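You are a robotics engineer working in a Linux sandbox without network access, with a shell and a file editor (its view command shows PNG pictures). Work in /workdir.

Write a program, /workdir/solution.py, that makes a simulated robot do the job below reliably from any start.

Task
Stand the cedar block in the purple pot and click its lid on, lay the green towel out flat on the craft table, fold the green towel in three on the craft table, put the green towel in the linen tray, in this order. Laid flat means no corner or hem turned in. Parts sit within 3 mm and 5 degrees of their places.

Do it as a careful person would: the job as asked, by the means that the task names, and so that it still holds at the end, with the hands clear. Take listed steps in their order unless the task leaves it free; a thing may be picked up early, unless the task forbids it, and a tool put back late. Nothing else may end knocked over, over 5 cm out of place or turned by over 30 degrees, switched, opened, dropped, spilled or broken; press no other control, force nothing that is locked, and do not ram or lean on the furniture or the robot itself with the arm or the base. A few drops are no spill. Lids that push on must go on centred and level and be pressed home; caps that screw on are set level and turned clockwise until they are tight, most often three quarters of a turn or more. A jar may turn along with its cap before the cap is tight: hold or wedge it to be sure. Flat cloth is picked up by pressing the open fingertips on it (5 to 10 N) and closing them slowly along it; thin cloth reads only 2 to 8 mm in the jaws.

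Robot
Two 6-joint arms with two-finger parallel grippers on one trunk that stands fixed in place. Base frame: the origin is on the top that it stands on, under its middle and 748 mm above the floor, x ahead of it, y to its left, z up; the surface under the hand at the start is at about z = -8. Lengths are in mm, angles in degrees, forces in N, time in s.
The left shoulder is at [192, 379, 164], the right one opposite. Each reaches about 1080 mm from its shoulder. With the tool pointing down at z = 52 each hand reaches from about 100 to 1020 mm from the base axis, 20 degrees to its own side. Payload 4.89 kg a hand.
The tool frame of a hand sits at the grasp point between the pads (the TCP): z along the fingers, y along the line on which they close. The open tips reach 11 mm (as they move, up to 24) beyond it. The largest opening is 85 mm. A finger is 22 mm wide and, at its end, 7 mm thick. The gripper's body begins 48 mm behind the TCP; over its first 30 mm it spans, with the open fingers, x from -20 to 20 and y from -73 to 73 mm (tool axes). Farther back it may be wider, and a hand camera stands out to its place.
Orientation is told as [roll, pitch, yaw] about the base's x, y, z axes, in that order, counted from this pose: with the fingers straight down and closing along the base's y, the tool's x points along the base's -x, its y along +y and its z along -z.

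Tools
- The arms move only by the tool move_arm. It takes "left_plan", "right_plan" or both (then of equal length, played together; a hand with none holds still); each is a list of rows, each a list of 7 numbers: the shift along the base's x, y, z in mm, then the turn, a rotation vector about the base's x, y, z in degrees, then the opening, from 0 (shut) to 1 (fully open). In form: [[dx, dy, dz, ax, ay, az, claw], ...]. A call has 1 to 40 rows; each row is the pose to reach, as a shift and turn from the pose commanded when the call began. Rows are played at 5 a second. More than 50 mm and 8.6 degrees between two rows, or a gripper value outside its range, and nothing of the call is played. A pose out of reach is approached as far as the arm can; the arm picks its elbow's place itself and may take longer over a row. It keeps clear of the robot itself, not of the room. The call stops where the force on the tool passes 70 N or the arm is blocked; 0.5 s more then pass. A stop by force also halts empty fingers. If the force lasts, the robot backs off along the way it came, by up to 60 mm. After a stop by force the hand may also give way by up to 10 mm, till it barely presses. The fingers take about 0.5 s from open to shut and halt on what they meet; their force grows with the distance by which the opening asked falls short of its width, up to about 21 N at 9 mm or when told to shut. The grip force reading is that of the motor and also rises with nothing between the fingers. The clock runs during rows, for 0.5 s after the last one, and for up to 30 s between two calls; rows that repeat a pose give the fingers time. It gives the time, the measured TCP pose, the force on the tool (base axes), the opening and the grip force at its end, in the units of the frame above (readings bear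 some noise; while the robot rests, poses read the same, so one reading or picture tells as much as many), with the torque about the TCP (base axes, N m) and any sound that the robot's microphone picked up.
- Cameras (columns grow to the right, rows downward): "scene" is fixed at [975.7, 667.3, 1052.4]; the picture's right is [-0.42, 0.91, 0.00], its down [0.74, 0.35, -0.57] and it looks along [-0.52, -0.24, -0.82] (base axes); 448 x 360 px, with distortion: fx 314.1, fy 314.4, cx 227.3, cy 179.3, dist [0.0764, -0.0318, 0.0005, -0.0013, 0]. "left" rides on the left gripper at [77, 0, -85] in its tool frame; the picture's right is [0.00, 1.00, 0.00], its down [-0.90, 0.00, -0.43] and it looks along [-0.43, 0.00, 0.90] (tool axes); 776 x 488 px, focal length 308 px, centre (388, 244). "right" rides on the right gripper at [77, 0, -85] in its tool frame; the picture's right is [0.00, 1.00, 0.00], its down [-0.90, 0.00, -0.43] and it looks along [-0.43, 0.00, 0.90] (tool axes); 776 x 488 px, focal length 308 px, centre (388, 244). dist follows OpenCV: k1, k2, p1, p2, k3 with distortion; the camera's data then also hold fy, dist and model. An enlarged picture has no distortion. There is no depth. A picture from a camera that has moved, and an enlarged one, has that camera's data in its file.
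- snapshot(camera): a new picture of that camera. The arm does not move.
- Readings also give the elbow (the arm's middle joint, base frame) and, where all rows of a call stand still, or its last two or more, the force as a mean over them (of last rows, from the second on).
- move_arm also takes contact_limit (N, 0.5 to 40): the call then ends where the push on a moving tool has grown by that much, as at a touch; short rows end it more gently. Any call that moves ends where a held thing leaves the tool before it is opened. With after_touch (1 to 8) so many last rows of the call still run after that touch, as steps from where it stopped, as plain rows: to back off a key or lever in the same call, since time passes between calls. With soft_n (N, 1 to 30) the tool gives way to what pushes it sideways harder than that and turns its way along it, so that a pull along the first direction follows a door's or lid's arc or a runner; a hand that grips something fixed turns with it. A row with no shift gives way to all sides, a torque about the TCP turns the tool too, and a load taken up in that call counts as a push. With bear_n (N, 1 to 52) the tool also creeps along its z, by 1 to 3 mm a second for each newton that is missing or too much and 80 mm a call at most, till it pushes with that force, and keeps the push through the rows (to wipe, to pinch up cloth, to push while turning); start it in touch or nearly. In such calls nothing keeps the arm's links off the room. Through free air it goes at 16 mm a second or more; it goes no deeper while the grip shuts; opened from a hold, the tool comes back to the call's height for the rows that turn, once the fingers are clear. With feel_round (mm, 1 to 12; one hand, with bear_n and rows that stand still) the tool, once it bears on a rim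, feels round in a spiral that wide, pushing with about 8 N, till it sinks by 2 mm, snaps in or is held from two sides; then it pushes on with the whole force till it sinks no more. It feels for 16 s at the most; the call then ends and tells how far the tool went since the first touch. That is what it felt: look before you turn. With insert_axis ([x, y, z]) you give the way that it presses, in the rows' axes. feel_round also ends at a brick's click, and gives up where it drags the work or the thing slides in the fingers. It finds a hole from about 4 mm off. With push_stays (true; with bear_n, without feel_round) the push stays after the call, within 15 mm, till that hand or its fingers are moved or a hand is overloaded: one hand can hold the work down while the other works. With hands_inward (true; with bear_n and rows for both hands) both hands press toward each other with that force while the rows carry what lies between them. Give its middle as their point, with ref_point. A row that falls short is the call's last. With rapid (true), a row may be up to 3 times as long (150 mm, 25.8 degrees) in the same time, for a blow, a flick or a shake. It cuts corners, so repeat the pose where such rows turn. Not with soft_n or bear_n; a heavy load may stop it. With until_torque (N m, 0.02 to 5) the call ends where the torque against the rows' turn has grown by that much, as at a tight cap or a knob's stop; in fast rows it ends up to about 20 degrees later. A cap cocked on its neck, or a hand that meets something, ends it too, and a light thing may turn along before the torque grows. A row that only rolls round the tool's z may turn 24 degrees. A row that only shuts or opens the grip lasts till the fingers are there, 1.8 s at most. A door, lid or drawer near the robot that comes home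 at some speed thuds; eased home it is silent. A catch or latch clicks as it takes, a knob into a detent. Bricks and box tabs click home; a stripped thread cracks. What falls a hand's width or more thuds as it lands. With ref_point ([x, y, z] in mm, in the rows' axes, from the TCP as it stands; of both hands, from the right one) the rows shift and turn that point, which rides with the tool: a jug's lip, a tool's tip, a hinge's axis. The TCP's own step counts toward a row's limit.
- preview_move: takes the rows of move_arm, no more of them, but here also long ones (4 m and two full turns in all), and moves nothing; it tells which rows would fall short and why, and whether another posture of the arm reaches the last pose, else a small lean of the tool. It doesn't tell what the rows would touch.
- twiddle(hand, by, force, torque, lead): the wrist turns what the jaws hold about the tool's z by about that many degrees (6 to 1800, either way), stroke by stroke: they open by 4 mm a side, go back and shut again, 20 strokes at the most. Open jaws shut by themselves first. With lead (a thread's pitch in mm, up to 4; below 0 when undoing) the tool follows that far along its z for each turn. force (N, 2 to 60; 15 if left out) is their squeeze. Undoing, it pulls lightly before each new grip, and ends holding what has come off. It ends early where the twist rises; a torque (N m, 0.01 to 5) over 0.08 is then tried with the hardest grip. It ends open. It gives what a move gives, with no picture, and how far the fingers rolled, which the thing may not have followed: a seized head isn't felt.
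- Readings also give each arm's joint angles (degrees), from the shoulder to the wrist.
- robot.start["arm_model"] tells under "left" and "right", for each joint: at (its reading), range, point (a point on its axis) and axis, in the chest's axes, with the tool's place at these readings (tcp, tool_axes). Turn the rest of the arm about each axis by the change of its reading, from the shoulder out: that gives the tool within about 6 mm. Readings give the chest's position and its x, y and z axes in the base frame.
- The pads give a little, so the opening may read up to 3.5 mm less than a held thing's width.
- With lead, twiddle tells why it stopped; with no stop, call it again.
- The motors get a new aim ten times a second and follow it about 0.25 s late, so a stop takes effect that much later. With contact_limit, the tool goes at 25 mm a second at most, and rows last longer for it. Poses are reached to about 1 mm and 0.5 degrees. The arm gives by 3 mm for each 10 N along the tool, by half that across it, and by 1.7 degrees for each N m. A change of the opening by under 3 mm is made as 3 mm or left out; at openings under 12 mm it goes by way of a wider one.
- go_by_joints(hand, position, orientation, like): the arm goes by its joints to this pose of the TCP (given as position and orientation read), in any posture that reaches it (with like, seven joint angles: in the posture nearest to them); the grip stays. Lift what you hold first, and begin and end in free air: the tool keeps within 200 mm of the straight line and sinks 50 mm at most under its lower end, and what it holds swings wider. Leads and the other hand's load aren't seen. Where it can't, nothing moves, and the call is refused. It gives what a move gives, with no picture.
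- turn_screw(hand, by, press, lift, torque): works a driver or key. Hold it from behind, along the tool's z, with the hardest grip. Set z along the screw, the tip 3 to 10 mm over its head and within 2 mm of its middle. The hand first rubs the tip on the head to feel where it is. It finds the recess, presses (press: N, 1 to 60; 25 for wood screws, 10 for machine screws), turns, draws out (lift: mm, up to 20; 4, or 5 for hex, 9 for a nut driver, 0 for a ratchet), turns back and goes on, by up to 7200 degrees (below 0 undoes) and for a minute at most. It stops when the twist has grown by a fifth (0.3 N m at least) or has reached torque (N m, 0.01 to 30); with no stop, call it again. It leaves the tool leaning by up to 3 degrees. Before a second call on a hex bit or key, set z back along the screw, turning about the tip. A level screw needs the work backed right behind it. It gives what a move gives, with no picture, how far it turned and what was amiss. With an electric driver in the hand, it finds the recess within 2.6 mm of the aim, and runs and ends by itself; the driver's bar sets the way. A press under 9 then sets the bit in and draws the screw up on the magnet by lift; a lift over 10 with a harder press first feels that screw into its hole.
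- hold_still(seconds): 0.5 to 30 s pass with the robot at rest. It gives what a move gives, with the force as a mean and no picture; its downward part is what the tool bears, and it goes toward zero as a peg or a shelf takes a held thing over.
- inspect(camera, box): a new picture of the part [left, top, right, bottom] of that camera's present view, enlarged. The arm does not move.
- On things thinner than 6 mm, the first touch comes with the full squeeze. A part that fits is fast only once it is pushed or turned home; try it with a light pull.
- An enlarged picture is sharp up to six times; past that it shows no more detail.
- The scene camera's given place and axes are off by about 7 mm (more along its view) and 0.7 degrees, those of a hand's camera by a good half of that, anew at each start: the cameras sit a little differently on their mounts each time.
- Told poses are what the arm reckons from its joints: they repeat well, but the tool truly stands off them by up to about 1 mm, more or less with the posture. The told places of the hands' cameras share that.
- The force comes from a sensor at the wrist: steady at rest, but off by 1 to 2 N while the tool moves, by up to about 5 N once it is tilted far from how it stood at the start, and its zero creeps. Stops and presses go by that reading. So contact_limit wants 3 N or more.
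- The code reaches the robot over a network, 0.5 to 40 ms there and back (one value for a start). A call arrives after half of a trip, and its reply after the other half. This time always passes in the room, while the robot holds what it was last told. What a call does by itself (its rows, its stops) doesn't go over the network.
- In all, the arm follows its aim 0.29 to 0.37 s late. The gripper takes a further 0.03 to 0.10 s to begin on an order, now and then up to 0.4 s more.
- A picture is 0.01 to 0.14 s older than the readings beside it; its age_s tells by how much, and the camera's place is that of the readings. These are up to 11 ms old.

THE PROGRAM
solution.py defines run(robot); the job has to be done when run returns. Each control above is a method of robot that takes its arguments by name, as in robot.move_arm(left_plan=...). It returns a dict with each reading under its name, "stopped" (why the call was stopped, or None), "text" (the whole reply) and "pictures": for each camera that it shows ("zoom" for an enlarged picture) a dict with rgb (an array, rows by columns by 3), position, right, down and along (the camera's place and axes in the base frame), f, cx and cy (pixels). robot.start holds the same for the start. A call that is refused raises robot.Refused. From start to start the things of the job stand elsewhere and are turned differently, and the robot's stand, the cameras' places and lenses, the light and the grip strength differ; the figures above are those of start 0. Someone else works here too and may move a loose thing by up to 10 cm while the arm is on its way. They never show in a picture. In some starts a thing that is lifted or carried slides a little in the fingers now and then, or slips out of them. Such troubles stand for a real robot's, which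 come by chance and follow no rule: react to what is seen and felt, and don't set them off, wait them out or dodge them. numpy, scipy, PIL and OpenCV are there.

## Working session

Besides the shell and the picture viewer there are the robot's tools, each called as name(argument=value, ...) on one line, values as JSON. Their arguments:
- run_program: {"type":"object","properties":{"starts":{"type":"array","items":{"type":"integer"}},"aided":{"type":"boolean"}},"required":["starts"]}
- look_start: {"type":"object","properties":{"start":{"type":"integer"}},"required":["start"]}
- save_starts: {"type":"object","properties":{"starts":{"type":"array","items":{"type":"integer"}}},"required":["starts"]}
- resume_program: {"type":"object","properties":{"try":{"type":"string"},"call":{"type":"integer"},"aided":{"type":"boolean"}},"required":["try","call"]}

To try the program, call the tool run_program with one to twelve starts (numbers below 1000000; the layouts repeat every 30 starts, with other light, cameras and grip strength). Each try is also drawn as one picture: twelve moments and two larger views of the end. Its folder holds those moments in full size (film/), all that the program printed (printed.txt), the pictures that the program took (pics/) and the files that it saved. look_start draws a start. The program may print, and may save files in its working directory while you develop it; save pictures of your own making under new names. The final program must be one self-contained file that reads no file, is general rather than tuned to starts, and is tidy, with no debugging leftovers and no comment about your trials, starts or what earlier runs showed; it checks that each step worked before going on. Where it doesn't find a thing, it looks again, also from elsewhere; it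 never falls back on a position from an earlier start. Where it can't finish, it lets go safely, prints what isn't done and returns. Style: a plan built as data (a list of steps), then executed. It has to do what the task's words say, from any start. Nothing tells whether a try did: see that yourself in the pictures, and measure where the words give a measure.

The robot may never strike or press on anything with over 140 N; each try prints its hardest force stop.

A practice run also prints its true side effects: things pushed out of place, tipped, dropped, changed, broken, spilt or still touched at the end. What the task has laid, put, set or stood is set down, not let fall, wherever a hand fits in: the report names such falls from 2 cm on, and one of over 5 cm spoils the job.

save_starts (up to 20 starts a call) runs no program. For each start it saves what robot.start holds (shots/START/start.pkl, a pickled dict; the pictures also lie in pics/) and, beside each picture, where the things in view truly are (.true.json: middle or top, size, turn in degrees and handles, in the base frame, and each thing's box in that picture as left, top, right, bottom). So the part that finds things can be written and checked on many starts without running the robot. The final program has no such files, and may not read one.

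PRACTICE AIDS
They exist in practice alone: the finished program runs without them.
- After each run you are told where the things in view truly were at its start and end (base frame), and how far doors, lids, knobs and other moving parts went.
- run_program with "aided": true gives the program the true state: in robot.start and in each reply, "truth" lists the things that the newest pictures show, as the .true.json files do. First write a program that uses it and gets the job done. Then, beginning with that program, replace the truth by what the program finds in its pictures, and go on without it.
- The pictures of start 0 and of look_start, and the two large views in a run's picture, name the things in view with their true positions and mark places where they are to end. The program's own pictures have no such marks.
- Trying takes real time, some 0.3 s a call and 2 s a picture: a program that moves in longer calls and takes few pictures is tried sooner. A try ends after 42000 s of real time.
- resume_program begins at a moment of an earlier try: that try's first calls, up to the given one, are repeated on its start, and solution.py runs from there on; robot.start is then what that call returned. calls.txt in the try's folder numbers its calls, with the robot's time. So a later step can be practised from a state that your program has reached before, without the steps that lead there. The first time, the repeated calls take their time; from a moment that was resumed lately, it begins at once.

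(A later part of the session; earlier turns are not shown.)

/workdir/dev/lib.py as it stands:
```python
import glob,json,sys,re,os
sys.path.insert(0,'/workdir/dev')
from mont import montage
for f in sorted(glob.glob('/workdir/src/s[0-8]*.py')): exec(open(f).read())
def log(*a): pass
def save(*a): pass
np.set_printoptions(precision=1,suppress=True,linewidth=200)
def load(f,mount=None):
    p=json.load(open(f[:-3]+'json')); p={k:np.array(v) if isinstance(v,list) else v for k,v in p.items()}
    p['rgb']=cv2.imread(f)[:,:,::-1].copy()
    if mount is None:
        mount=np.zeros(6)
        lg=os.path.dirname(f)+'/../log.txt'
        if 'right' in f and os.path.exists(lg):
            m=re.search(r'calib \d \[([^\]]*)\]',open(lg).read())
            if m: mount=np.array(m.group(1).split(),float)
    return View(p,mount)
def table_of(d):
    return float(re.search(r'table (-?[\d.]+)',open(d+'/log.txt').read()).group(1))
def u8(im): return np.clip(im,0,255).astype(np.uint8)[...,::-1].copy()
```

View /workdir/view/pots.png

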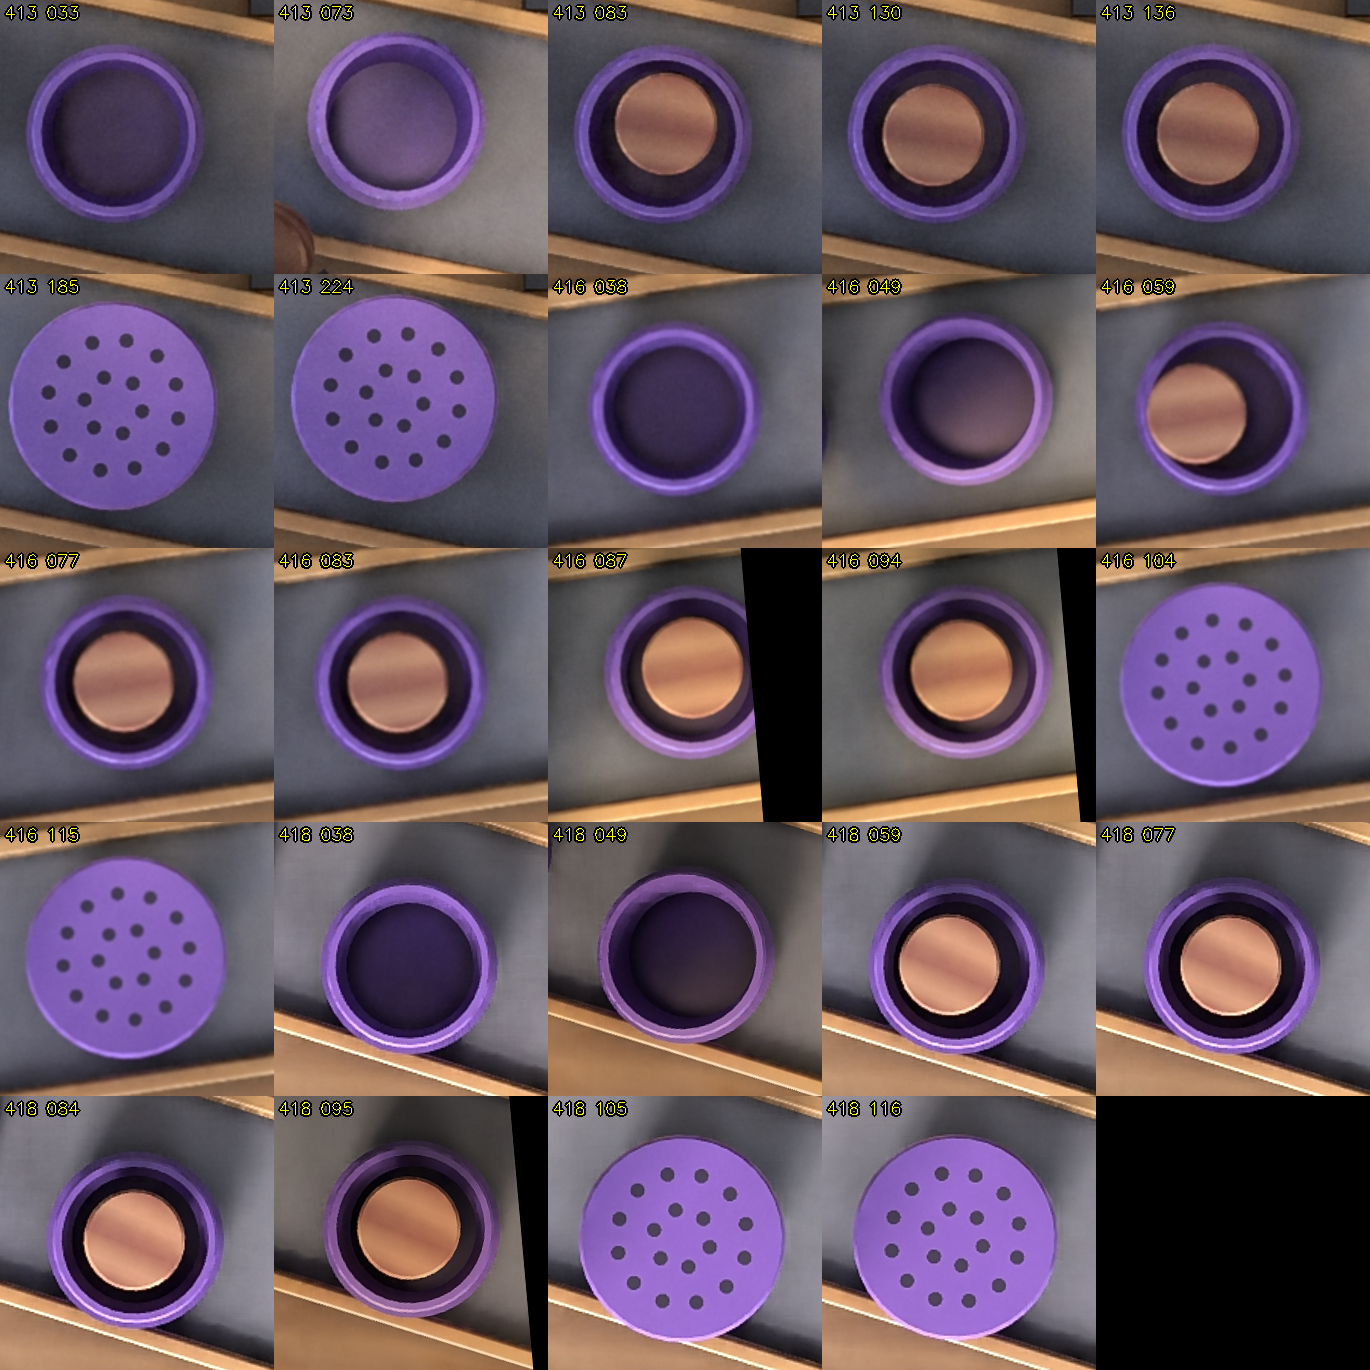

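run_program(starts=[420,421,422,423,424,425,426,427,428,429], aided=false)

```text
start 420: the program ran to its end; ended at 365 s after 218 calls; force stops 0; side effects: none; picture: runs/059_start420/film.png
truly, at the start (base frame, mm): moth guard pot middle [304.0, 340.0, 11.0], turned -100.0 degrees; cedar block middle [297.0, 432.0, 13.0], turned 81.0 degrees; vented lid middle [289.0, 257.0, 10.0], turned -100.0 degrees; green towel middle [413.0, 57.0, 14.0], its own corners [[349.0, 11.0, -5.0], [403.0, -55.0, -5.0], [434.0, -18.0, -1.0], [513.0, 234.0, 5.0]], 28% lying open; linen top [349.0, -316.0, -2.0], turned -104.0 degrees; small yellow t-shirt middle [669.0, 430.0, 24.0], its own corners (two of the hem, then the upper outer ends) [[590.0, 433.0, -7.0], [663.0, 434.0, -7.0], [708.0, 326.0, -7.0], [623.0, 512.0, -7.0]], the middle of its top edge [750.0, 398.0, -3.0], 21% lying open; bead organiser red lid middle [873.0, 427.0, 38.0], turned to -0.0 degrees (shut 0.0, open 110.0); little grey board middle [304.0, 340.0, -2.0], turned -100.0 degrees; bead organiser orange lid middle [912.0, 423.0, 38.0], turned to -0.0 degrees (shut 0.0, open 110.0); linen tray middle [349.0, -316.0, 10.0], turned -104.0 degrees; bead organiser yellow lid middle [952.0, 419.0, 38.0], turned to -0.0 degrees (shut 0.0, open 110.0)
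truly, at the end (base frame, mm): moth guard pot middle [304.0, 341.0, 11.0], turned -100.0 degrees; vented lid middle [304.0, 341.0, 29.0], turned -99.0 degrees; green towel middle [363.0, -316.0, 8.0], its own corners [[495.0, -421.0, 18.0], [216.0, -364.0, 32.0], [232.0, -222.0, 10.0], [520.0, -278.0, 10.0]], 33% lying open; craft table top [337.0, 22.0, -8.0], turned -96.0 degrees; linen top [349.0, -316.0, -2.0], turned -104.0 degrees; linen tray middle [349.0, -316.0, 10.0], turned -104.0 degrees; small yellow t-shirt middle [669.0, 430.0, 24.0], its own corners (two of the hem, then the upper outer ends) [[590.0, 433.0, -7.0], [663.0, 434.0, -7.0], [708.0, 326.0, -7.0], [623.0, 512.0, -7.0]], the middle of its top edge [750.0, 398.0, -3.0], 21% lying open; little grey board middle [304.0, 341.0, -2.0], turned -100.0 degrees
truly, parts that move: bead organiser red lid turns from 0 (shut) to 110 (open) degrees: -0 at the start, -0 to -0 on the way, -0 at the end; bead organiser orange lid turns from 0 (shut) to 110 (open) degrees: -0 at the start, -0 to -0 on the way, -0 at the end; bead organiser yellow lid turns from 0 (shut) to 110 (open) degrees: -0 at the start, -0 to -0 on the way, -0 at the end; bead organiser green lid turns from 0 (shut) to 110 (open) degrees: -0 at the start, -0 to -0 on the way, -0 at the end
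All steps are done.

start 421: the program ran to its end; ended at 347 s after 201 calls; force stops 0; side effects: none; picture: runs/059_start421/film.png
truly, at the start (base frame, mm): moth guard pot middle [267.0, 193.0, 17.0], turned -84.0 degrees; cedar block middle [280.0, 297.0, 19.0], turned 67.0 degrees; vented lid middle [276.0, 108.0, 16.0], turned -84.0 degrees; green towel middle [366.0, -86.0, 24.0], its own corners [[299.0, -121.0, 1.0], [334.0, -194.0, 1.0], [332.0, -150.0, 72.0], [502.0, 45.0, 28.0]], 22% lying open; linen top [356.0, -491.0, 4.0], turned -102.0 degrees; small yellow t-shirt middle [630.0, 291.0, 30.0], its own corners (two of the hem, then the upper outer ends) [[551.0, 289.0, 0.0], [624.0, 295.0, 0.0], [676.0, 191.0, -1.0], [578.0, 370.0, -1.0]], the middle of its top edge [713.0, 265.0, 3.0], 21% lying open; bead organiser red lid middle [834.0, 303.0, 44.0], turned to -0.0 degrees (shut 0.0, open 110.0); bead organiser orange lid middle [873.0, 301.0, 44.0], turned to -0.0 degrees (shut 0.0, open 110.0); linen tray middle [356.0, -491.0, 16.0], turned -102.0 degrees; bead organiser yellow lid middle [913.0, 300.0, 44.0], turned to -0.0 degrees (shut 0.0, open 110.0); bead organiser middle [933.0, 301.0, 30.0], turned -2.0 degrees; bead organiser green lid middle [953.0, 299.0, 44.0], turned to -0.0 degrees (shut 0.0, open 110.0)
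truly, at the end (base frame, mm): moth guard pot middle [267.0, 193.0, 17.0], turned -84.0 degrees; vented lid middle [267.0, 193.0, 35.0], turned -84.0 degrees; green towel middle [342.0, -478.0, 15.0], its own corners [[478.0, -536.0, 39.0], [197.0, -458.0, 26.0], [212.0, -386.0, 28.0], [498.0, -447.0, 15.0]], 31% lying open; craft table top [328.0, -139.0, -2.0], turned -92.0 degrees; linen top [356.0, -491.0, 4.0], turned -102.0 degrees; linen tray middle [356.0, -491.0, 16.0], turned -102.0 degrees; small yellow t-shirt middle [630.0, 291.0, 30.0], its own corners (two of the hem, then the upper outer ends) [[551.0, 289.0, 0.0], [624.0, 295.0, 0.0], [676.0, 191.0, -1.0], [578.0, 370.0, -1.0]], the middle of its top edge [713.0, 265.0, 3.0], 21% lying open; little grey board middle [267.0, 193.0, 4.0], turned -84.0 degrees
truly, parts that move: bead organiser red lid turns from 0 (shut) to 110 (open) degrees: -0 at the start, -0 to -0 on the way, -0 at the end; bead organiser orange lid turns from 0 (shut) to 110 (open) degrees: -0 at the start, -0 to -0 on the way, -0 at the end; bead organiser yellow lid turns from 0 (shut) to 110 (open) degrees: -0 at the start, -0 to -0 on the way, -0 at the end; bead organiser green lid turns from 0 (shut) to 110 (open) degrees: -0 at the start, -0 to -0 on the way, -0 at the end; bead organiser blue lid turns from 0 (shut) to 110 (open) degrees: -0 at the start, -0 to -0 on the way, -0 at the end
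All steps are done.

start 422: the program ran to its end; ended at 405 s after 278 calls; force stops 0; side effects: none; picture: runs/059_start422/film.png
truly, at the start (base frame, mm): moth guard pot middle [220.0, 321.0, 18.0], turned 80.0 degrees; cedar block middle [222.0, 390.0, 20.0], turned -99.0 degrees; vented lid middle [196.0, 228.0, 16.0], turned -99.0 degrees; green towel middle [225.0, 34.0, 22.0], its own corners [[156.0, 5.0, 1.0], [194.0, -70.0, 1.0], [210.0, -65.0, 20.0], [327.0, 194.0, 34.0]], 26% lying open; craft table top [255.0, -8.0, -1.0], turned -91.0 degrees; linen top [397.0, -344.0, 5.0], turned -95.0 degrees; small yellow t-shirt middle [555.0, 424.0, 30.0], its own corners (two of the hem, then the upper outer ends) [[476.0, 421.0, 0.0], [548.0, 428.0, 0.0], [601.0, 324.0, 0.0], [502.0, 502.0, 0.0]], the middle of its top edge [638.0, 399.0, 4.0], 21% lying open; bead organiser red lid middle [758.0, 437.0, 44.0], turned to -0.0 degrees (shut 0.0, open 110.0); bead organiser orange lid middle [798.0, 436.0, 44.0], turned to -0.0 degrees (shut 0.0, open 110.0); linen tray middle [397.0, -344.0, 16.0], turned -95.0 degrees; sock organiser middle [470.0, -14.0, -112.0], turned -91.0 degrees; bead organiser yellow lid middle [838.0, 435.0, 44.0], turned to -0.0 degrees (shut 0.0, open 110.0); beige project tray middle [470.0, -14.0, -128.0], turned -91.0 degrees; white sock roll middle [602.0, 328.0, -107.0], turned 156.0 degrees; bead organiser middle [857.0, 437.0, 31.0], turned -1.0 degrees; bead organiser green lid middle [877.0, 434.0, 44.0], turned to -0.0 degrees (shut 0.0, open 110.0)
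truly, at the end (base frame, mm): moth guard pot middle [221.0, 322.0, 18.0], turned 80.0 degrees; vented lid middle [221.0, 322.0, 35.0], turned -99.0 degrees; green towel middle [403.0, -343.0, 14.0], its own corners [[533.0, -446.0, 25.0], [251.0, -406.0, 29.0], [266.0, -254.0, 16.0], [560.0, -298.0, 13.0]], 34% lying open; craft table top [255.0, -8.0, -1.0], turned -91.0 degrees; linen top [397.0, -344.0, 5.0], turned -95.0 degrees; linen tray middle [397.0, -344.0, 16.0], turned -95.0 degrees; small yellow t-shirt middle [555.0, 424.0, 30.0], its own corners (two of the hem, then the upper outer ends) [[476.0, 421.0, 0.0], [548.0, 428.0, 0.0], [601.0, 324.0, 0.0], [502.0, 502.0, 0.0]], the middle of its top edge [638.0, 399.0, 4.0], 21% lying open
truly, parts that move: bead organiser red lid turns from 0 (shut) to 110 (open) degrees: -0 at the start, -0 to -0 on the way, -0 at the end; bead organiser orange lid turns from 0 (shut) to 110 (open) degrees: -0 at the start, -0 to -0 on the way, -0 at the end; bead organiser yellow lid turns from 0 (shut) to 110 (open) degrees: -0 at the start, -0 to -0 on the way, -0 at the end; bead organiser green lid turns from 0 (shut) to 110 (open) degrees: -0 at the start, -0 to -0 on the way, -0 at the end
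All steps are done.

start 423: the program ran to its end; ended at 377 s after 203 calls; force stops 0; side effects: none; picture: runs/059_start423/film.png
truly, at the start (base frame, mm): moth guard pot middle [267.0, 307.0, 15.0], turned -88.0 degrees; cedar block middle [237.0, 392.0, 17.0], turned -21.0 degrees; vented lid middle [270.0, 222.0, 14.0], turned -88.0 degrees; green towel middle [369.0, 46.0, 19.0], its own corners [[309.0, 3.0, -1.0], [364.0, -63.0, -1.0], [389.0, -29.0, 22.0], [481.0, 213.0, 12.0]], 30% lying open; linen top [470.0, -348.0, 2.0], turned -86.0 degrees; linen tray middle [470.0, -348.0, 14.0], turned -86.0 degrees
truly, at the end (base frame, mm): moth guard pot middle [268.0, 308.0, 15.0], turned -88.0 degrees; vented lid middle [268.0, 308.0, 33.0], turned -87.0 degrees; green towel middle [470.0, -342.0, 12.0], its own corners [[621.0, -412.0, 24.0], [331.0, -430.0, 21.0], [315.0, -280.0, 13.0], [605.0, -270.0, 24.0]], 33% lying open; craft table top [315.0, -3.0, -4.0], turned -87.0 degrees; linen top [470.0, -348.0, 2.0], turned -86.0 degrees; linen tray middle [470.0, -348.0, 14.0], turned -86.0 degrees; small yellow t-shirt middle [582.0, 450.0, 28.0], its own corners (two of the hem, then the upper outer ends) [[503.0, 441.0, -2.0], [575.0, 453.0, -2.0], [635.0, 354.0, -3.0], [523.0, 524.0, -3.0]], the middle of its top edge [666.0, 431.0, 1.0], 21% lying open; little grey board middle [267.0, 307.0, 2.0], turned -88.0 degrees
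truly, parts that move: bead organiser red lid turns from 0 (shut) to 110 (open) degrees: -0 at the start, -0 to -0 on the way, -0 at the end; bead organiser orange lid turns from 0 (shut) to 110 (open) degrees: -0 at the start, -0 to -0 on the way, -0 at the end; bead organiser yellow lid turns from 0 (shut) to 110 (open) degrees: -0 at the start, -0 to -0 on the way, -0 at the end; bead organiser green lid turns from 0 (shut) to 110 (open) degrees: -0 at the start, -0 to -0 on the way, -0 at the end
All steps are done.

start 424: the program ran to its end; ended at 411 s after 230 calls; force stops 0; side effects: none; picture: runs/059_start424/film.png
truly, at the start (base frame, mm): moth guard pot middle [292.0, 305.0, 12.0], turned -88.0 degrees; cedar block middle [278.0, 396.0, 14.0], turned 145.0 degrees; vented lid middle [295.0, 220.0, 11.0], turned -88.0 degrees; green towel middle [324.0, 55.0, 17.0], its own corners [[259.0, 22.0, -4.0], [302.0, -50.0, -4.0], [333.0, -32.0, 12.0], [453.0, 215.0, 8.0]], 30% lying open; craft table top [337.0, -12.0, -7.0], turned -91.0 degrees; linen top [364.0, -371.0, -1.0], turned -73.0 degrees; small yellow t-shirt middle [631.0, 423.0, 25.0], its own corners (two of the hem, then the upper outer ends) [[552.0, 420.0, -5.0], [625.0, 427.0, -5.0], [679.0, 324.0, -6.0], [578.0, 501.0, -6.0]], the middle of its top edge [715.0, 399.0, -2.0], 21% lying open; little grey board middle [292.0, 305.0, -1.0], turned -88.0 degrees; bead organiser red lid middle [835.0, 439.0, 39.0], turned to -0.0 degrees (shut 0.0, open 110.0); linen tray middle [364.0, -371.0, 11.0], turned -73.0 degrees
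truly, at the end (base frame, mm): moth guard pot middle [292.0, 306.0, 12.0], turned -88.0 degrees; vented lid middle [292.0, 306.0, 30.0], turned -89.0 degrees; green towel middle [361.0, -365.0, 9.0], its own corners [[525.0, -398.0, 18.0], [251.0, -482.0, 21.0], [199.0, -342.0, 11.0], [482.0, -265.0, 23.0]], 34% lying open; craft table top [337.0, -12.0, -7.0], turned -91.0 degrees; linen top [364.0, -371.0, -1.0], turned -73.0 degrees; linen tray middle [364.0, -371.0, 11.0], turned -73.0 degrees; small yellow t-shirt middle [631.0, 423.0, 25.0], its own corners (two of the hem, then the upper outer ends) [[552.0, 420.0, -5.0], [625.0, 427.0, -5.0], [679.0, 324.0, -6.0], [578.0, 501.0, -6.0]], the middle of its top edge [715.0, 399.0, -2.0], 21% lying open; little grey board middle [292.0, 306.0, -1.0], turned -88.0 degrees
truly, parts that move: bead organiser red lid turns from 0 (shut) to 110 (open) degrees: -0 at the start, -0 to -0 on the way, -0 at the end; bead organiser orange lid turns from 0 (shut) to 110 (open) degrees: -0 at the start, -0 to -0 on the way, -0 at the end; bead organiser yellow lid turns from 0 (shut) to 110 (open) degrees: -0 at the start, -0 to -0 on the way, -0 at the end
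stand the cedar block in the pot: what was held slipped from the fingers
All steps are done.

start 425: the program ran to its end; ended at 377 s after 221 calls; force stops 0; side effects: none; picture: runs/059_start425/film.png
truly, at the start (base frame, mm): moth guard pot middle [288.0, 255.0, 17.0], turned -67.0 degrees; cedar block middle [257.0, 329.0, 19.0], turned -67.0 degrees; vented lid middle [308.0, 179.0, 16.0], turned 29.0 degrees; green towel middle [319.0, -38.0, 21.0], its own corners [[251.0, -70.0, 1.0], [289.0, -143.0, 1.0], [410.0, -160.0, 15.0], [443.0, 124.0, 14.0]], 33% lying open; craft table top [348.0, -76.0, -2.0], turned -91.0 degrees; linen top [402.0, -418.0, 4.0], turned -91.0 degrees; small yellow t-shirt middle [640.0, 360.0, 30.0], its own corners (two of the hem, then the upper outer ends) [[561.0, 357.0, 0.0], [633.0, 364.0, 0.0], [688.0, 261.0, -1.0], [586.0, 438.0, -1.0]], the middle of its top edge [723.0, 337.0, 3.0], 21% lying open; bead organiser red lid middle [843.0, 377.0, 44.0], turned to -0.0 degrees (shut 0.0, open 110.0); linen tray middle [402.0, -418.0, 16.0], turned -91.0 degrees; little grey board middle [288.0, 255.0, 4.0], turned -67.0 degrees; white sock roll middle [689.0, 265.0, -108.0], turned 156.0 degrees; bead organiser orange lid middle [883.0, 377.0, 44.0], turned to -0.0 degrees (shut 0.0, open 110.0); pink sock roll middle [688.0, 180.0, -108.0], turned 109.0 degrees; bead organiser yellow lid middle [923.0, 376.0, 44.0], turned to -0.0 degrees (shut 0.0, open 110.0); blue sock roll middle [687.0, 95.0, -108.0], turned 62.0 degrees
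truly, at the end (base frame, mm): moth guard pot middle [289.0, 256.0, 17.0], turned -67.0 degrees; vented lid middle [289.0, 256.0, 35.0], turned 29.0 degrees; green towel middle [410.0, -422.0, 15.0], its own corners [[543.0, -516.0, 25.0], [261.0, -492.0, 34.0], [266.0, -339.0, 14.0], [558.0, -369.0, 14.0]], 34% lying open; craft table top [348.0, -76.0, -2.0], turned -91.0 degrees; linen top [402.0, -418.0, 4.0], turned -91.0 degrees; linen tray middle [402.0, -418.0, 16.0], turned -91.0 degrees; small yellow t-shirt middle [640.0, 360.0, 30.0], its own corners (two of the hem, then the upper outer ends) [[561.0, 357.0, 0.0], [633.0, 364.0, 0.0], [688.0, 261.0, -1.0], [586.0, 438.0, -1.0]], the middle of its top edge [723.0, 337.0, 3.0], 21% lying open; little grey board middle [288.0, 255.0, 4.0], turned -67.0 degrees
truly, parts that move: bead organiser red lid turns from 0 (shut) to 110 (open) degrees: -0 at the start, -0 to -0 on the way, -0 at the end; bead organiser orange lid turns from 0 (shut) to 110 (open) degrees: -0 at the start, -0 to -0 on the way, -0 at the end; bead organiser yellow lid turns from 0 (shut) to 110 (open) degrees: -0 at the start, -0 to -0 on the way, -0 at the end
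stand the cedar block in the pot: what was held slipped from the fingers
All steps are done.

start 426: the program ran to its end; ended at 391 s after 236 calls; force stops 0; side effects: none; picture: runs/059_start426/film.png
truly, at the start (base frame, mm): moth guard pot middle [238.0, 321.0, 13.0], turned -79.0 degrees; cedar block middle [194.0, 405.0, 15.0], turned 12.0 degrees; vented lid middle [254.0, 238.0, 12.0], turned -79.0 degrees; green towel middle [351.0, 89.0, 16.0], its own corners [[285.0, 50.0, -3.0], [331.0, -19.0, -3.0], [451.0, -25.0, 21.0], [466.0, 258.0, 10.0]], 34% lying open; craft table top [321.0, 15.0, -6.0], turned -86.0 degrees; linen top [422.0, -323.0, 0.0], turned -80.0 degrees; linen tray middle [422.0, -323.0, 12.0], turned -80.0 degrees; long divider middle [554.0, -261.0, -121.0], turned 4.0 degrees; long divider middle [557.0, -303.0, -121.0], turned 4.0 degrees; sock organiser middle [535.0, 29.0, -117.0], turned -86.0 degrees; beige project tray middle [535.0, 29.0, -133.0], turned -86.0 degrees
truly, at the end (base frame, mm): moth guard pot middle [239.0, 322.0, 13.0], turned -79.0 degrees; vented lid middle [239.0, 322.0, 31.0], turned -79.0 degrees; green towel middle [418.0, -316.0, 11.0], its own corners [[576.0, -369.0, 18.0], [291.0, -418.0, 32.0], [264.0, -286.0, 25.0], [549.0, -221.0, 10.0]], 33% lying open; craft table top [321.0, 15.0, -6.0], turned -86.0 degrees; linen top [422.0, -323.0, 0.0], turned -80.0 degrees; linen tray middle [422.0, -323.0, 12.0], turned -80.0 degrees; small yellow t-shirt middle [579.0, 472.0, 26.0], its own corners (two of the hem, then the upper outer ends) [[500.0, 462.0, -5.0], [572.0, 475.0, -5.0], [635.0, 377.0, -5.0], [519.0, 545.0, -5.0]], the middle of its top edge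 [664.0, 455.0, -1.0], 21% lying open
truly, parts that move: bead organiser red lid turns from 0 (shut) to 110 (open) degrees: -0 at the start, -0 to -0 on the way, -0 at the end; bead organiser orange lid turns from 0 (shut) to 110 (open) degrees: -0 at the start, -0 to -0 on the way, -0 at the end
All steps are done.

start 427: the program ran to its end; ended at 638 s after 330 calls; force stops 0; side effects: none; picture: runs/059_start427/film.png
truly, at the start (base frame, mm): moth guard pot middle [284.0, 289.0, 17.0], turned -96.0 degrees; cedar block middle [293.0, 368.0, 19.0], turned -96.0 degrees; vented lid middle [275.0, 204.0, 15.0], turned -96.0 degrees; green towel middle [401.0, 43.0, 23.0], its own corners [[333.0, 5.0, 1.0], [376.0, -70.0, 1.0], [363.0, -36.0, 56.0], [488.0, 208.0, 16.0]], 24% lying open; small yellow t-shirt middle [662.0, 368.0, 30.0], its own corners (two of the hem, then the upper outer ends) [[583.0, 374.0, -1.0], [656.0, 373.0, -1.0], [699.0, 264.0, -1.0], [617.0, 451.0, -1.0]], the middle of its top edge [743.0, 336.0, 3.0], 21% lying open; bead organiser red lid middle [866.0, 362.0, 44.0], turned to -0.0 degrees (shut 0.0, open 110.0); bead organiser orange lid middle [906.0, 358.0, 44.0], turned to -0.0 degrees (shut 0.0, open 110.0); bead organiser yellow lid middle [945.0, 353.0, 44.0], turned to -0.0 degrees (shut 0.0, open 110.0); bead organiser middle [965.0, 352.0, 30.0], turned -7.0 degrees; white sock roll middle [700.0, 269.0, -108.0], turned 150.0 degrees; bead organiser green lid middle [984.0, 348.0, 44.0], turned to -0.0 degrees (shut 0.0, open 110.0); knitted square middle [977.0, 515.0, 21.0], its own corners [[879.0, 431.0, 22.0], [1055.0, 417.0, 21.0], [1071.0, 593.0, 21.0], [895.0, 608.0, 21.0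]], 100% lying open; linen tray middle [322.0, -397.0, 15.0], turned -95.0 degrees; pink sock roll middle [690.0, 184.0, -108.0], turned 103.0 degrees; bead organiser blue lid middle [1024.0, 343.0, 44.0], turned to -0.0 degrees (shut 0.0, open 110.0); ball of teal chunky wool middle [925.0, 689.0, 53.0], turned -7.0 degrees
truly, at the end (base frame, mm): moth guard pot middle [285.0, 290.0, 17.0], turned -96.0 degrees; vented lid middle [285.0, 290.0, 34.0], turned -96.0 degrees; green towel middle [319.0, -396.0, 14.0], its own corners [[464.0, -481.0, 28.0], [179.0, -464.0, 33.0], [178.0, -317.0, 17.0], [465.0, -357.0, 30.0]], 35% lying open; craft table top [323.0, -33.0, -2.0], turned -97.0 degrees; linen top [322.0, -397.0, 4.0], turned -95.0 degrees; linen tray middle [322.0, -397.0, 15.0], turned -95.0 degrees; small yellow t-shirt middle [662.0, 368.0, 30.0], its own corners (two of the hem, then the upper outer ends) [[583.0, 374.0, -1.0], [656.0, 373.0, -1.0], [699.0, 264.0, -1.0], [617.0, 451.0, -1.0]], the middle of its top edge [743.0, 336.0, 3.0], 21% lying open; little grey board middle [284.0, 289.0, 3.0], turned -96.0 degrees
truly, parts that move: bead organiser red lid turns from 0 (shut) to 110 (open) degrees: -0 at the start, -0 to -0 on the way, -0 at the end; bead organiser orange lid turns from 0 (shut) to 110 (open) degrees: -0 at the start, -0 to -0 on the way, -0 at the end; bead organiser yellow lid turns from 0 (shut) to 110 (open) degrees: -0 at the start, -0 to -0 on the way, -0 at the end; bead organiser green lid turns from 0 (shut) to 110 (open) degrees: -0 at the start, -0 to -0 on the way, -0 at the end; bead organiser blue lid turns from 0 (shut) to 110 (open) degrees: -0 at the start, -0 to -0 on the way, -0 at the end
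lay the towel out flat: the corner next to the held one was not found
lay the towel out flat: the corner next to the held one was not found
All steps are done.

start 428: the program ran to its end; ended at 333 s after 190 calls; force stops 0; side effects: none; picture: runs/059_start428/film.png
truly, at the start (base frame, mm): moth guard pot middle [301.0, 300.0, 15.0], turned 160.0 degrees; cedar block middle [331.0, 378.0, 17.0], turned -101.0 degrees; vented lid middle [300.0, 216.0, 14.0], turned -101.0 degrees; green towel middle [379.0, 53.0, 19.0], its own corners [[302.0, 38.0, -1.0], [323.0, -43.0, -1.0], [424.0, -93.0, 25.0], [554.0, 159.0, 12.0]], 34% lying open; craft table top [330.0, -20.0, -4.0], turned -96.0 degrees; linen top [335.0, -395.0, 2.0], turned -86.0 degrees; small yellow t-shirt middle [664.0, 385.0, 28.0], its own corners (two of the hem, then the upper outer ends) [[585.0, 389.0, -2.0], [657.0, 389.0, -2.0], [702.0, 282.0, -3.0], [618.0, 467.0, -3.0]], the middle of its top edge [745.0, 353.0, 1.0], 21% lying open; bead organiser red lid middle [868.0, 382.0, 42.0], turned to -0.0 degrees (shut 0.0, open 110.0); bead organiser orange lid middle [907.0, 377.0, 42.0], turned to -0.0 degrees (shut 0.0, open 110.0); white sock roll middle [703.0, 286.0, -110.0], turned 151.0 degrees; little grey board middle [316.0, 300.0, 2.0], turned -101.0 degrees; bead organiser yellow lid middle [947.0, 373.0, 42.0], turned to -0.0 degrees (shut 0.0, open 110.0); pink sock roll middle [694.0, 201.0, -110.0], turned 104.0 degrees; long divider middle [512.0, -333.0, -119.0], turned -6.0 degrees; long divider middle [507.0, -375.0, -119.0], turned -6.0 degrees; linen tray middle [335.0, -395.0, 14.0], turned -86.0 degrees
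truly, at the end (base frame, mm): moth guard pot middle [321.0, 324.0, 15.0], turned 161.0 degrees; vented lid middle [321.0, 324.0, 33.0], turned -101.0 degrees; green towel middle [326.0, -391.0, 12.0], its own corners [[481.0, -457.0, 28.0], [198.0, -476.0, 27.0], [177.0, -338.0, 16.0], [468.0, -320.0, 10.0]], 33% lying open; craft table top [330.0, -20.0, -4.0], turned -96.0 degrees; linen top [335.0, -395.0, 2.0], turned -86.0 degrees; linen tray middle [335.0, -395.0, 14.0], turned -86.0 degrees; small yellow t-shirt middle [664.0, 385.0, 28.0], its own corners (two of the hem, then the upper outer ends) [[585.0, 389.0, -2.0], [657.0, 389.0, -2.0], [702.0, 282.0, -3.0], [618.0, 467.0, -3.0]], the middle of its top edge [745.0, 353.0, 1.0], 21% lying open; little grey board middle [316.0, 300.0, 2.0], turned -101.0 degrees
truly, parts that move: bead organiser red lid turns from 0 (shut) to 110 (open) degrees: -0 at the start, -0 to -0 on the way, -0 at the end; bead organiser orange lid turns from 0 (shut) to 110 (open) degrees: -0 at the start, -0 to -0 on the way, -0 at the end; bead organiser yellow lid turns from 0 (shut) to 110 (open) degrees: -0 at the start, -0 to -0 on the way, -0 at the end
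All steps are done.

start 429: the program ran to its end; ended at 403 s after 222 calls; force stops 0; side effects: none; picture: runs/059_start429/film.png
truly, at the start (base frame, mm): moth guard pot middle [277.0, 270.0, 13.0], turned -89.0 degrees; cedar block middle [276.0, 350.0, 15.0], turned -89.0 degrees; vented lid middle [279.0, 185.0, 12.0], turned -89.0 degrees; green towel middle [308.0, 27.0, 17.0], its own corners [[242.0, -3.0, -3.0], [273.0, -77.0, -3.0], [296.0, -77.0, 18.0], [393.0, 185.0, 27.0]], 26% lying open; craft table top [311.0, -65.0, -6.0], turned -95.0 degrees; linen top [362.0, -417.0, 0.0], turned -105.0 degrees; small yellow t-shirt middle [633.0, 350.0, 26.0], its own corners (two of the hem, then the upper outer ends) [[554.0, 352.0, -4.0], [627.0, 355.0, -4.0], [674.0, 248.0, -5.0], [585.0, 431.0, -5.0]], the middle of its top edge [715.0, 321.0, -1.0], 21% lying open; little grey board middle [277.0, 270.0, 0.0], turned -89.0 degrees; linen tray middle [362.0, -417.0, 12.0], turned -105.0 degrees; bead organiser red lid middle [837.0, 353.0, 40.0], turned to -0.0 degrees (shut 0.0, open 110.0)
truly, at the end (base frame, mm): moth guard pot middle [277.0, 270.0, 13.0], turned -89.0 degrees; vented lid middle [277.0, 270.0, 31.0], turned -89.0 degrees; green towel middle [365.0, -417.0, 10.0], its own corners [[483.0, -535.0, 9.0], [208.0, -458.0, 20.0], [242.0, -312.0, 15.0], [521.0, -406.0, 27.0]], 33% lying open; craft table top [311.0, -65.0, -6.0], turned -95.0 degrees; linen top [362.0, -417.0, 0.0], turned -105.0 degrees; linen tray middle [362.0, -417.0, 12.0], turned -105.0 degrees; small yellow t-shirt middle [633.0, 350.0, 26.0], its own corners (two of the hem, then the upper outer ends) [[554.0, 352.0, -4.0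], [627.0, 355.0, -4.0], [674.0, 248.0, -5.0], [585.0, 431.0, -5.0]], the middle of its top edge [715.0, 321.0, -1.0], 21% lying open; little grey board middle [277.0, 270.0, 0.0], turned -89.0 degrees
truly, parts that move: bead organiser red lid turns from 0 (shut) to 110 (open) degrees: -0 at the start, -0 to -0 on the way, -0 at the end; bead organiser yellow lid turns from 0 (shut) to 110 (open) degrees: -0 at the start, -0 to -0 on the way, -0 at the end; bead organiser orange lid turns from 0 (shut) to 110 (open) degrees: -0 at the start, -0 to -0 on the way, -0 at the end; bead organiser green lid turns from 0 (shut) to 110 (open) degrees: -0 at the start, -0 to -0 on the way, -0 at the end; bead organiser blue lid turns from 0 (shut) to 110 (open) degrees: -0 at the start, -0 to -0 on the way, -0 at the end
All steps are done.
```

```bash
cd /workdir && python3 dev/verify.py 059
```

```text
420 198_right.png flaw 6 area 0.98 ['502x301', '332x307', '313x171', '313x172', '320x174', '320x174']
   block off 1.2 113_right.png
421 182_right.png flaw 12 area 1.00 ['510x307', '345x307', '318x175', '319x175', '330x163', '332x163']
422 262_right.png flaw 8 area 0.99 ['501x302', '340x306', '312x171', '318x170', '312x171', '317x175', '317x175']
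   block off 1.0 112_right.png
423 184_right.png flaw 7 area 0.98 ['503x303', '340x306', '314x179', '315x179', '317x172', '317x173']
   block off 1.2 077_right.png
424 213_right.png flaw 13 area 0.95 ['496x297', '335x300', '309x173', '309x173', '312x171', '313x171']
   block off 2.5 104_right.png
425 201_right.png flaw 8 area 0.99 ['507x302', '343x307', '314x172', '314x172', '315x174', '316x175']
   block off 0.9 106_right.png
426 219_right.png flaw 7 area 0.98 ['502x302', '341x307', '314x177', '314x177', '320x170', '320x171']
   block off 0.6 113_right.png
427 324_right.png flaw 9 area 0.96 ['496x297', '333x301', '309x174', '309x174', '315x173', '315x173']
   block off 0.8 096_right.png
428 169_right.png flaw 7 area 0.98 ['504x302', '334x306', '312x173', '311x173', '317x171', '317x171']
   block off 0.7 069_right.png
429 204_right.png flaw 9 area 0.96 ['494x296', '325x306', '311x157', '311x157', '310x169', '311x169']
   block off 1.7 073_right.png
```

View /workdir/view/rest.png

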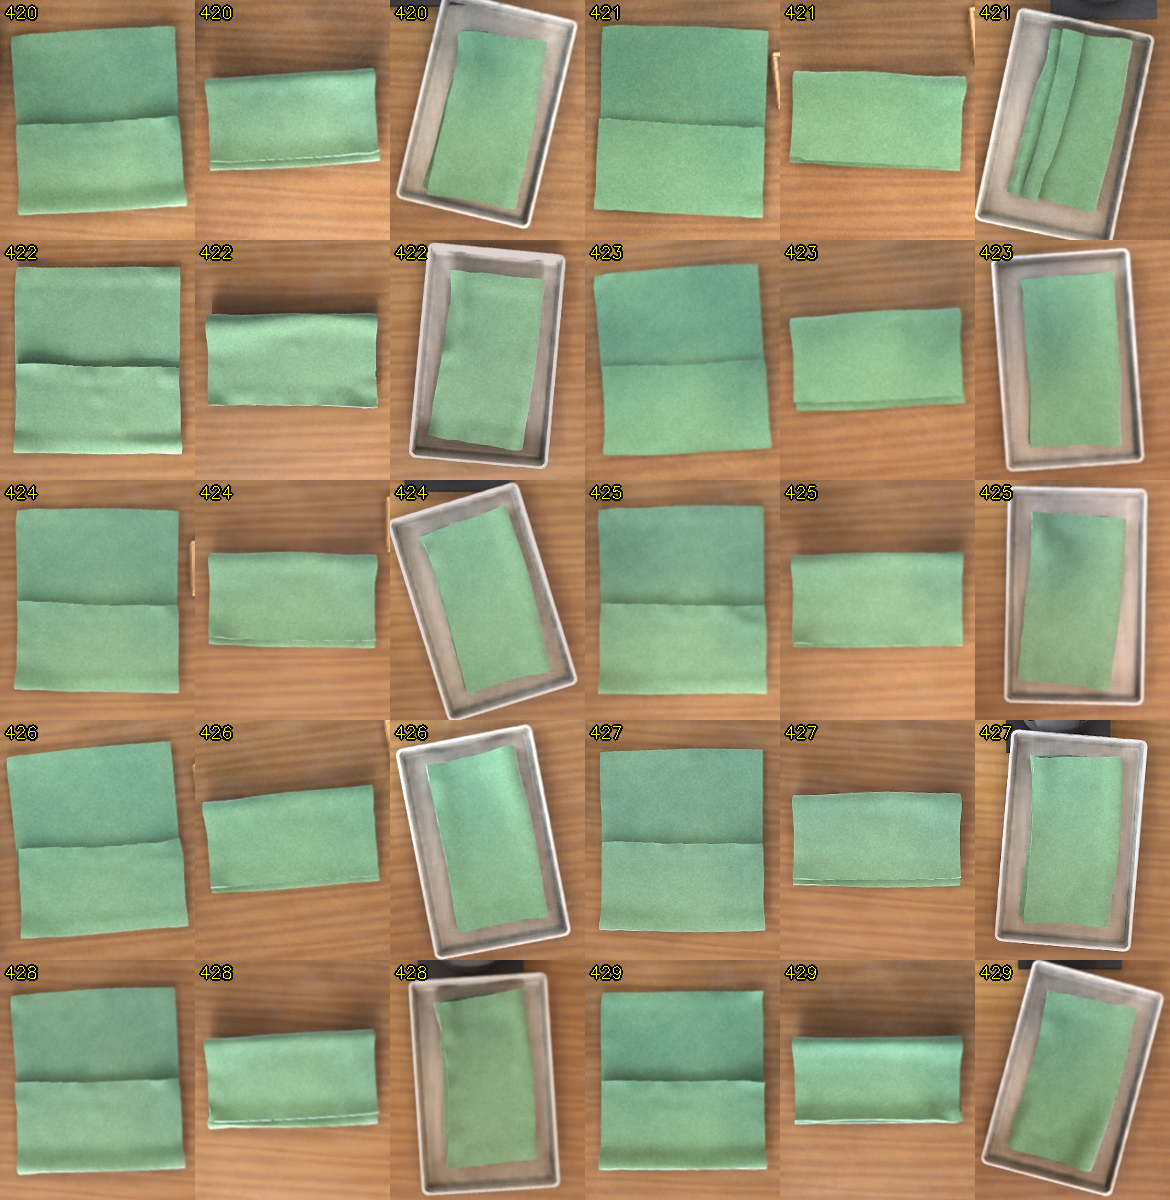

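View /workdir/runs/059_start421/film.png

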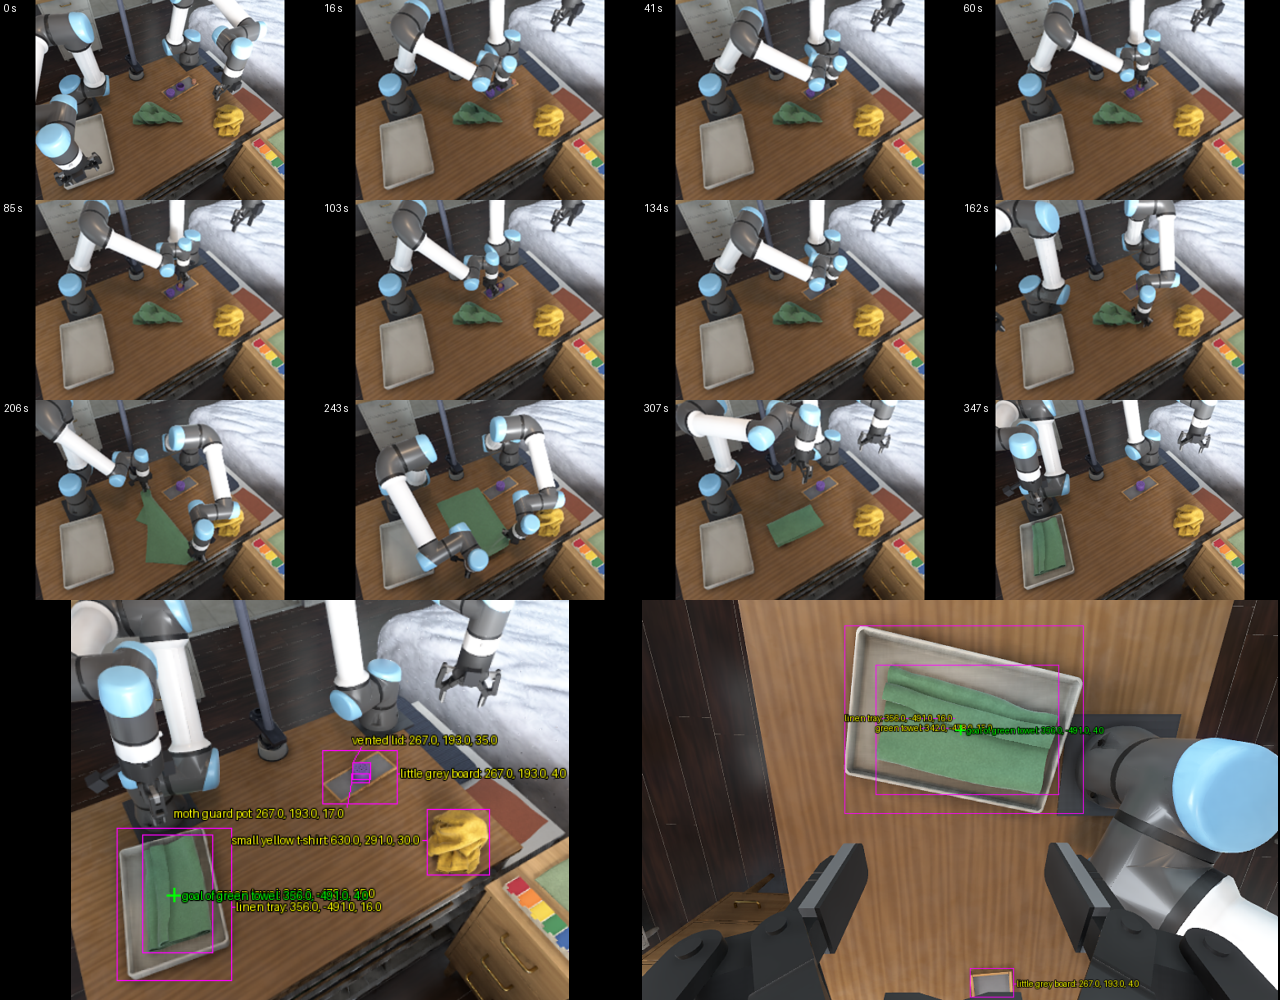

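```bash
cd /workdir && cat dev/harness.py dev/build.sh dev/x.py dev/xt.py dev/ed.py dev/sum.sh; tail -32 runs/059_start421/calls.txt; grep -n "log(" src/s7_towel.py | cut -c1-150
```

```text
# ======== development harness ========
import time as _time, pickle as _pickle
_T0 = _time.time(); _S = {'n': 0, 't': 0, 'K': {}}
np.set_printoptions(precision=1, suppress=True, linewidth=200)
def log(*a):
    def f(x):
        if isinstance(x, (float, np.floating)): return f'{x:.2f}'
        if isinstance(x, Part): return x.name
        if isinstance(x, dict): return '{' + ', '.join(f'{f(k)}: {f(v)}' for k, v in x.items()) + '}'
        if isinstance(x, (list, tuple)): return '(' + ', '.join(map(f, x)) + ')'
        return str(x)
    with open('log.txt', 'a') as h: print(f"#{_S['n']} t{_S['t']:.0f} w{_time.time()-_T0:.0f}", *map(f, a), file=h)
def truth(name='green towel'):
    t = _S['K'].get(name)
    if t and name == 'green towel': log('   T', np.array(t['own_corners']).astype(int).tolist(), t['lies_open'], t['top_z'])
def peek():
    _S['r'].snapshot(camera='scene'); truth()
def save(name, image):
    cv2.imwrite(f"d{_S['n']:03d}_{name}.jpg", np.clip(image, 0, 255).astype(np.uint8)[..., ::-1])
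class _Spy:
    def __init__(s, r):
        s._r = r; _S['r'] = s; s.start = r.start; s.Refused = r.Refused; s._note(r.start)
    def _note(s, rep):
        _S['t'] = rep.get('t', _S['t'])
        for t in rep.get('truth') or []:
            old = _S['K'].get(t['name'])
            if t['name'] in ('green towel', 'long divider') or old is None or 'centre' not in t: _S['K'][t['name']] = t; continue
            if np.linalg.norm(np.subtract(t['centre'], old['centre'])) > 1.5 or abs((t.get('tilt') or 0) - (old.get('tilt') or 0)) > 1:
                log('      moved', t['name'], np.array(old['centre']), np.array(t['centre']), t.get('tilt')); _S['K'][t['name']] = t
        if rep.get('stopped') and 'as was asked' not in rep['stopped']: log('   STOP', rep['stopped'][:150])
        if 'out of reach' in rep.get('text', '') and 'left_position' in rep: log('   REACH', [l for l in rep['text'].split('\n') if 'out of reach' in l][0][:420])
        if rep.get('heard'): log('   HEARD', rep['heard'])
    def __getattr__(s, k):
        fn = getattr(s._r, k)
        def call(**kw):
            _S['n'] += 1
            rep = fn(**kw); s._note(rep); return rep
        return call
_run = run
def run(robot):
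    try: _run(_Spy(robot))
    finally:
        K = _S['K']
        if 'moth guard pot' in K: log('END', {n: (np.subtract(K[n]['centre'], K['moth guard pot']['centre']), K[n].get('tilt')) for n in ('cedar block', 'vented lid') if n in K})
        truth()
cd /workdir; cat src/s[0-9]*.py dev/harness.py $1 > solution.py; python3 -c "import ast;ast.parse(open('solution.py').read())"

TRIES_PER_STEP = 4

TRIES_PER_STEP = 4
_ci = Folder.carry_into
def _carry_into(self, *a):
    _ci(self, *a)
    if not _S.get('once'):
        _S['once'] = 1
        raise Trouble('forced for the test')
Folder.carry_into = _carry_into
def sub(f,a,b):
    f='/workdir/'+f; s=open(f).read(); assert s.count(a)==1,(f,s.count(a),a); open(f,'w').write(s.replace(a,b,1))
def between(f,a,b,new):
    f='/workdir/'+f; s=open(f).read(); i=s.index(a); j=s.index(b,i+1); open(f,'w').write(s[:i]+new+s[j:])
# one block per start: steps' key numbers
for d in runs/$1_*; do echo "== ${d##*start} $(grep -m1 ' lane' $d/log.txt | sed -E 's/.*lane \(//; s/, 500.*//; s/ +/ /g')"; python3 - $d <<'P'
import re,sys
out=[];T=None
for l in open(sys.argv[1]+'/log.txt'):
    n=l.split()[0]
    if ' T ((' in l: T=l.split()[-2]
    elif ' outline ' in l: out.append(f'[{T}]')
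    elif ' flaw ' in l:
        v=[float(x) for x in re.findall(r'-?\d+\.\d*',l.split('flaw')[1])]
        m=max(abs(x) for x in v[:7])
        if m<100: out.append(f'f{m:.0f}')
    elif ' pinch ' in l: out.append('p'+'/'.join(re.findall(r'\((-?\d+\.\d)',l)))
    elif ' stretch ' in l: out.append('s%.0f'%float(l.split()[-1]))
    elif 'STEP' in l and re.search('fold|tray|flat',l): out.append('|'+{'out':'LAY','far':'F1','near':'F2','linen':'STOW'}[re.search('out|far|near|linen',l).group()])
    elif 'TROUBLE' in l: out.append(f'\n   !{n} '+l.split('TROUBLE')[1].strip()[:90]+'\n  ')
    elif 'REACH' in l: out.append(f'\n   R{n} '+re.sub(r'hand out of reach.*?can:','',l.split('REACH')[1].strip())[:110])
    elif 'HEARD' in l and 'snap' not in l: out.append('H:'+l.split('HEARD')[1].strip())
    elif 'putting back' in l: out.append('putback')
print('  ',' '.join(out))
P
done
170 295.1 s move_arm
171 295.1 s preview_move
172 297.9 s move_arm
173 297.9 s preview_move
174 300.6 s move_arm
175 300.6 s snapshot
176 300.7 s preview_move
177 303.8 s move_arm
178 303.8 s snapshot
179 303.9 s preview_move
180 306.9 s move_arm
181 307.0 s snapshot
182 307.1 s preview_move
183 310.2 s move_arm
184 311.8 s move_arm
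185 315.5 s move_arm
186 323.4 s move_arm
187 323.4 s snapshot
188 323.4 s snapshot
189 323.8 s preview_move
190 330.3 s move_arm
191 330.3 s preview_move
192 332.0 s move_arm
193 334.2 s move_arm
194 334.2 s preview_move
195 340.3 s move_arm
196 340.3 s preview_move
197 345.3 s move_arm
198 345.3 s snapshot
199 345.5 s preview_move
200 346.9 s move_arm
201 346.9 s snapshot
33:        log('eye', self.eye, left, right)
34:        log('lane', self.lane, 'tray', self.bench.tray)
70:                log('view: unreachable', hand, place, yaw, slant)
94:            truth(); log('outline', len(views), outline.box, [(c.place, c.angle) for c in outline.corners])
106:                log('corner', hand, corner.place, bearing(corner.inward), corner.angle); truth()
151:        log('pinch', {hand: (arms.opening(hand), arms.tips(hand)) for hand in bites})
170:            log('stretch', touched, span)
187:            log('plain release')
364:        log('hanging', arms.tips('left'), arms.tips('right')); peek()
423:        log('flat?', clear, placed)
491:                    log('tray', bench.tray)
514:                log('into tray', ahead, leftward, room_to_open)
536:        log('tray again', seen and gap(seen.centre, tray.centre), seen and bearing(seen.along) - bearing(tray.along))
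544:        log('stowed', tray.local(towel.quad()).astype(int).tolist())
```

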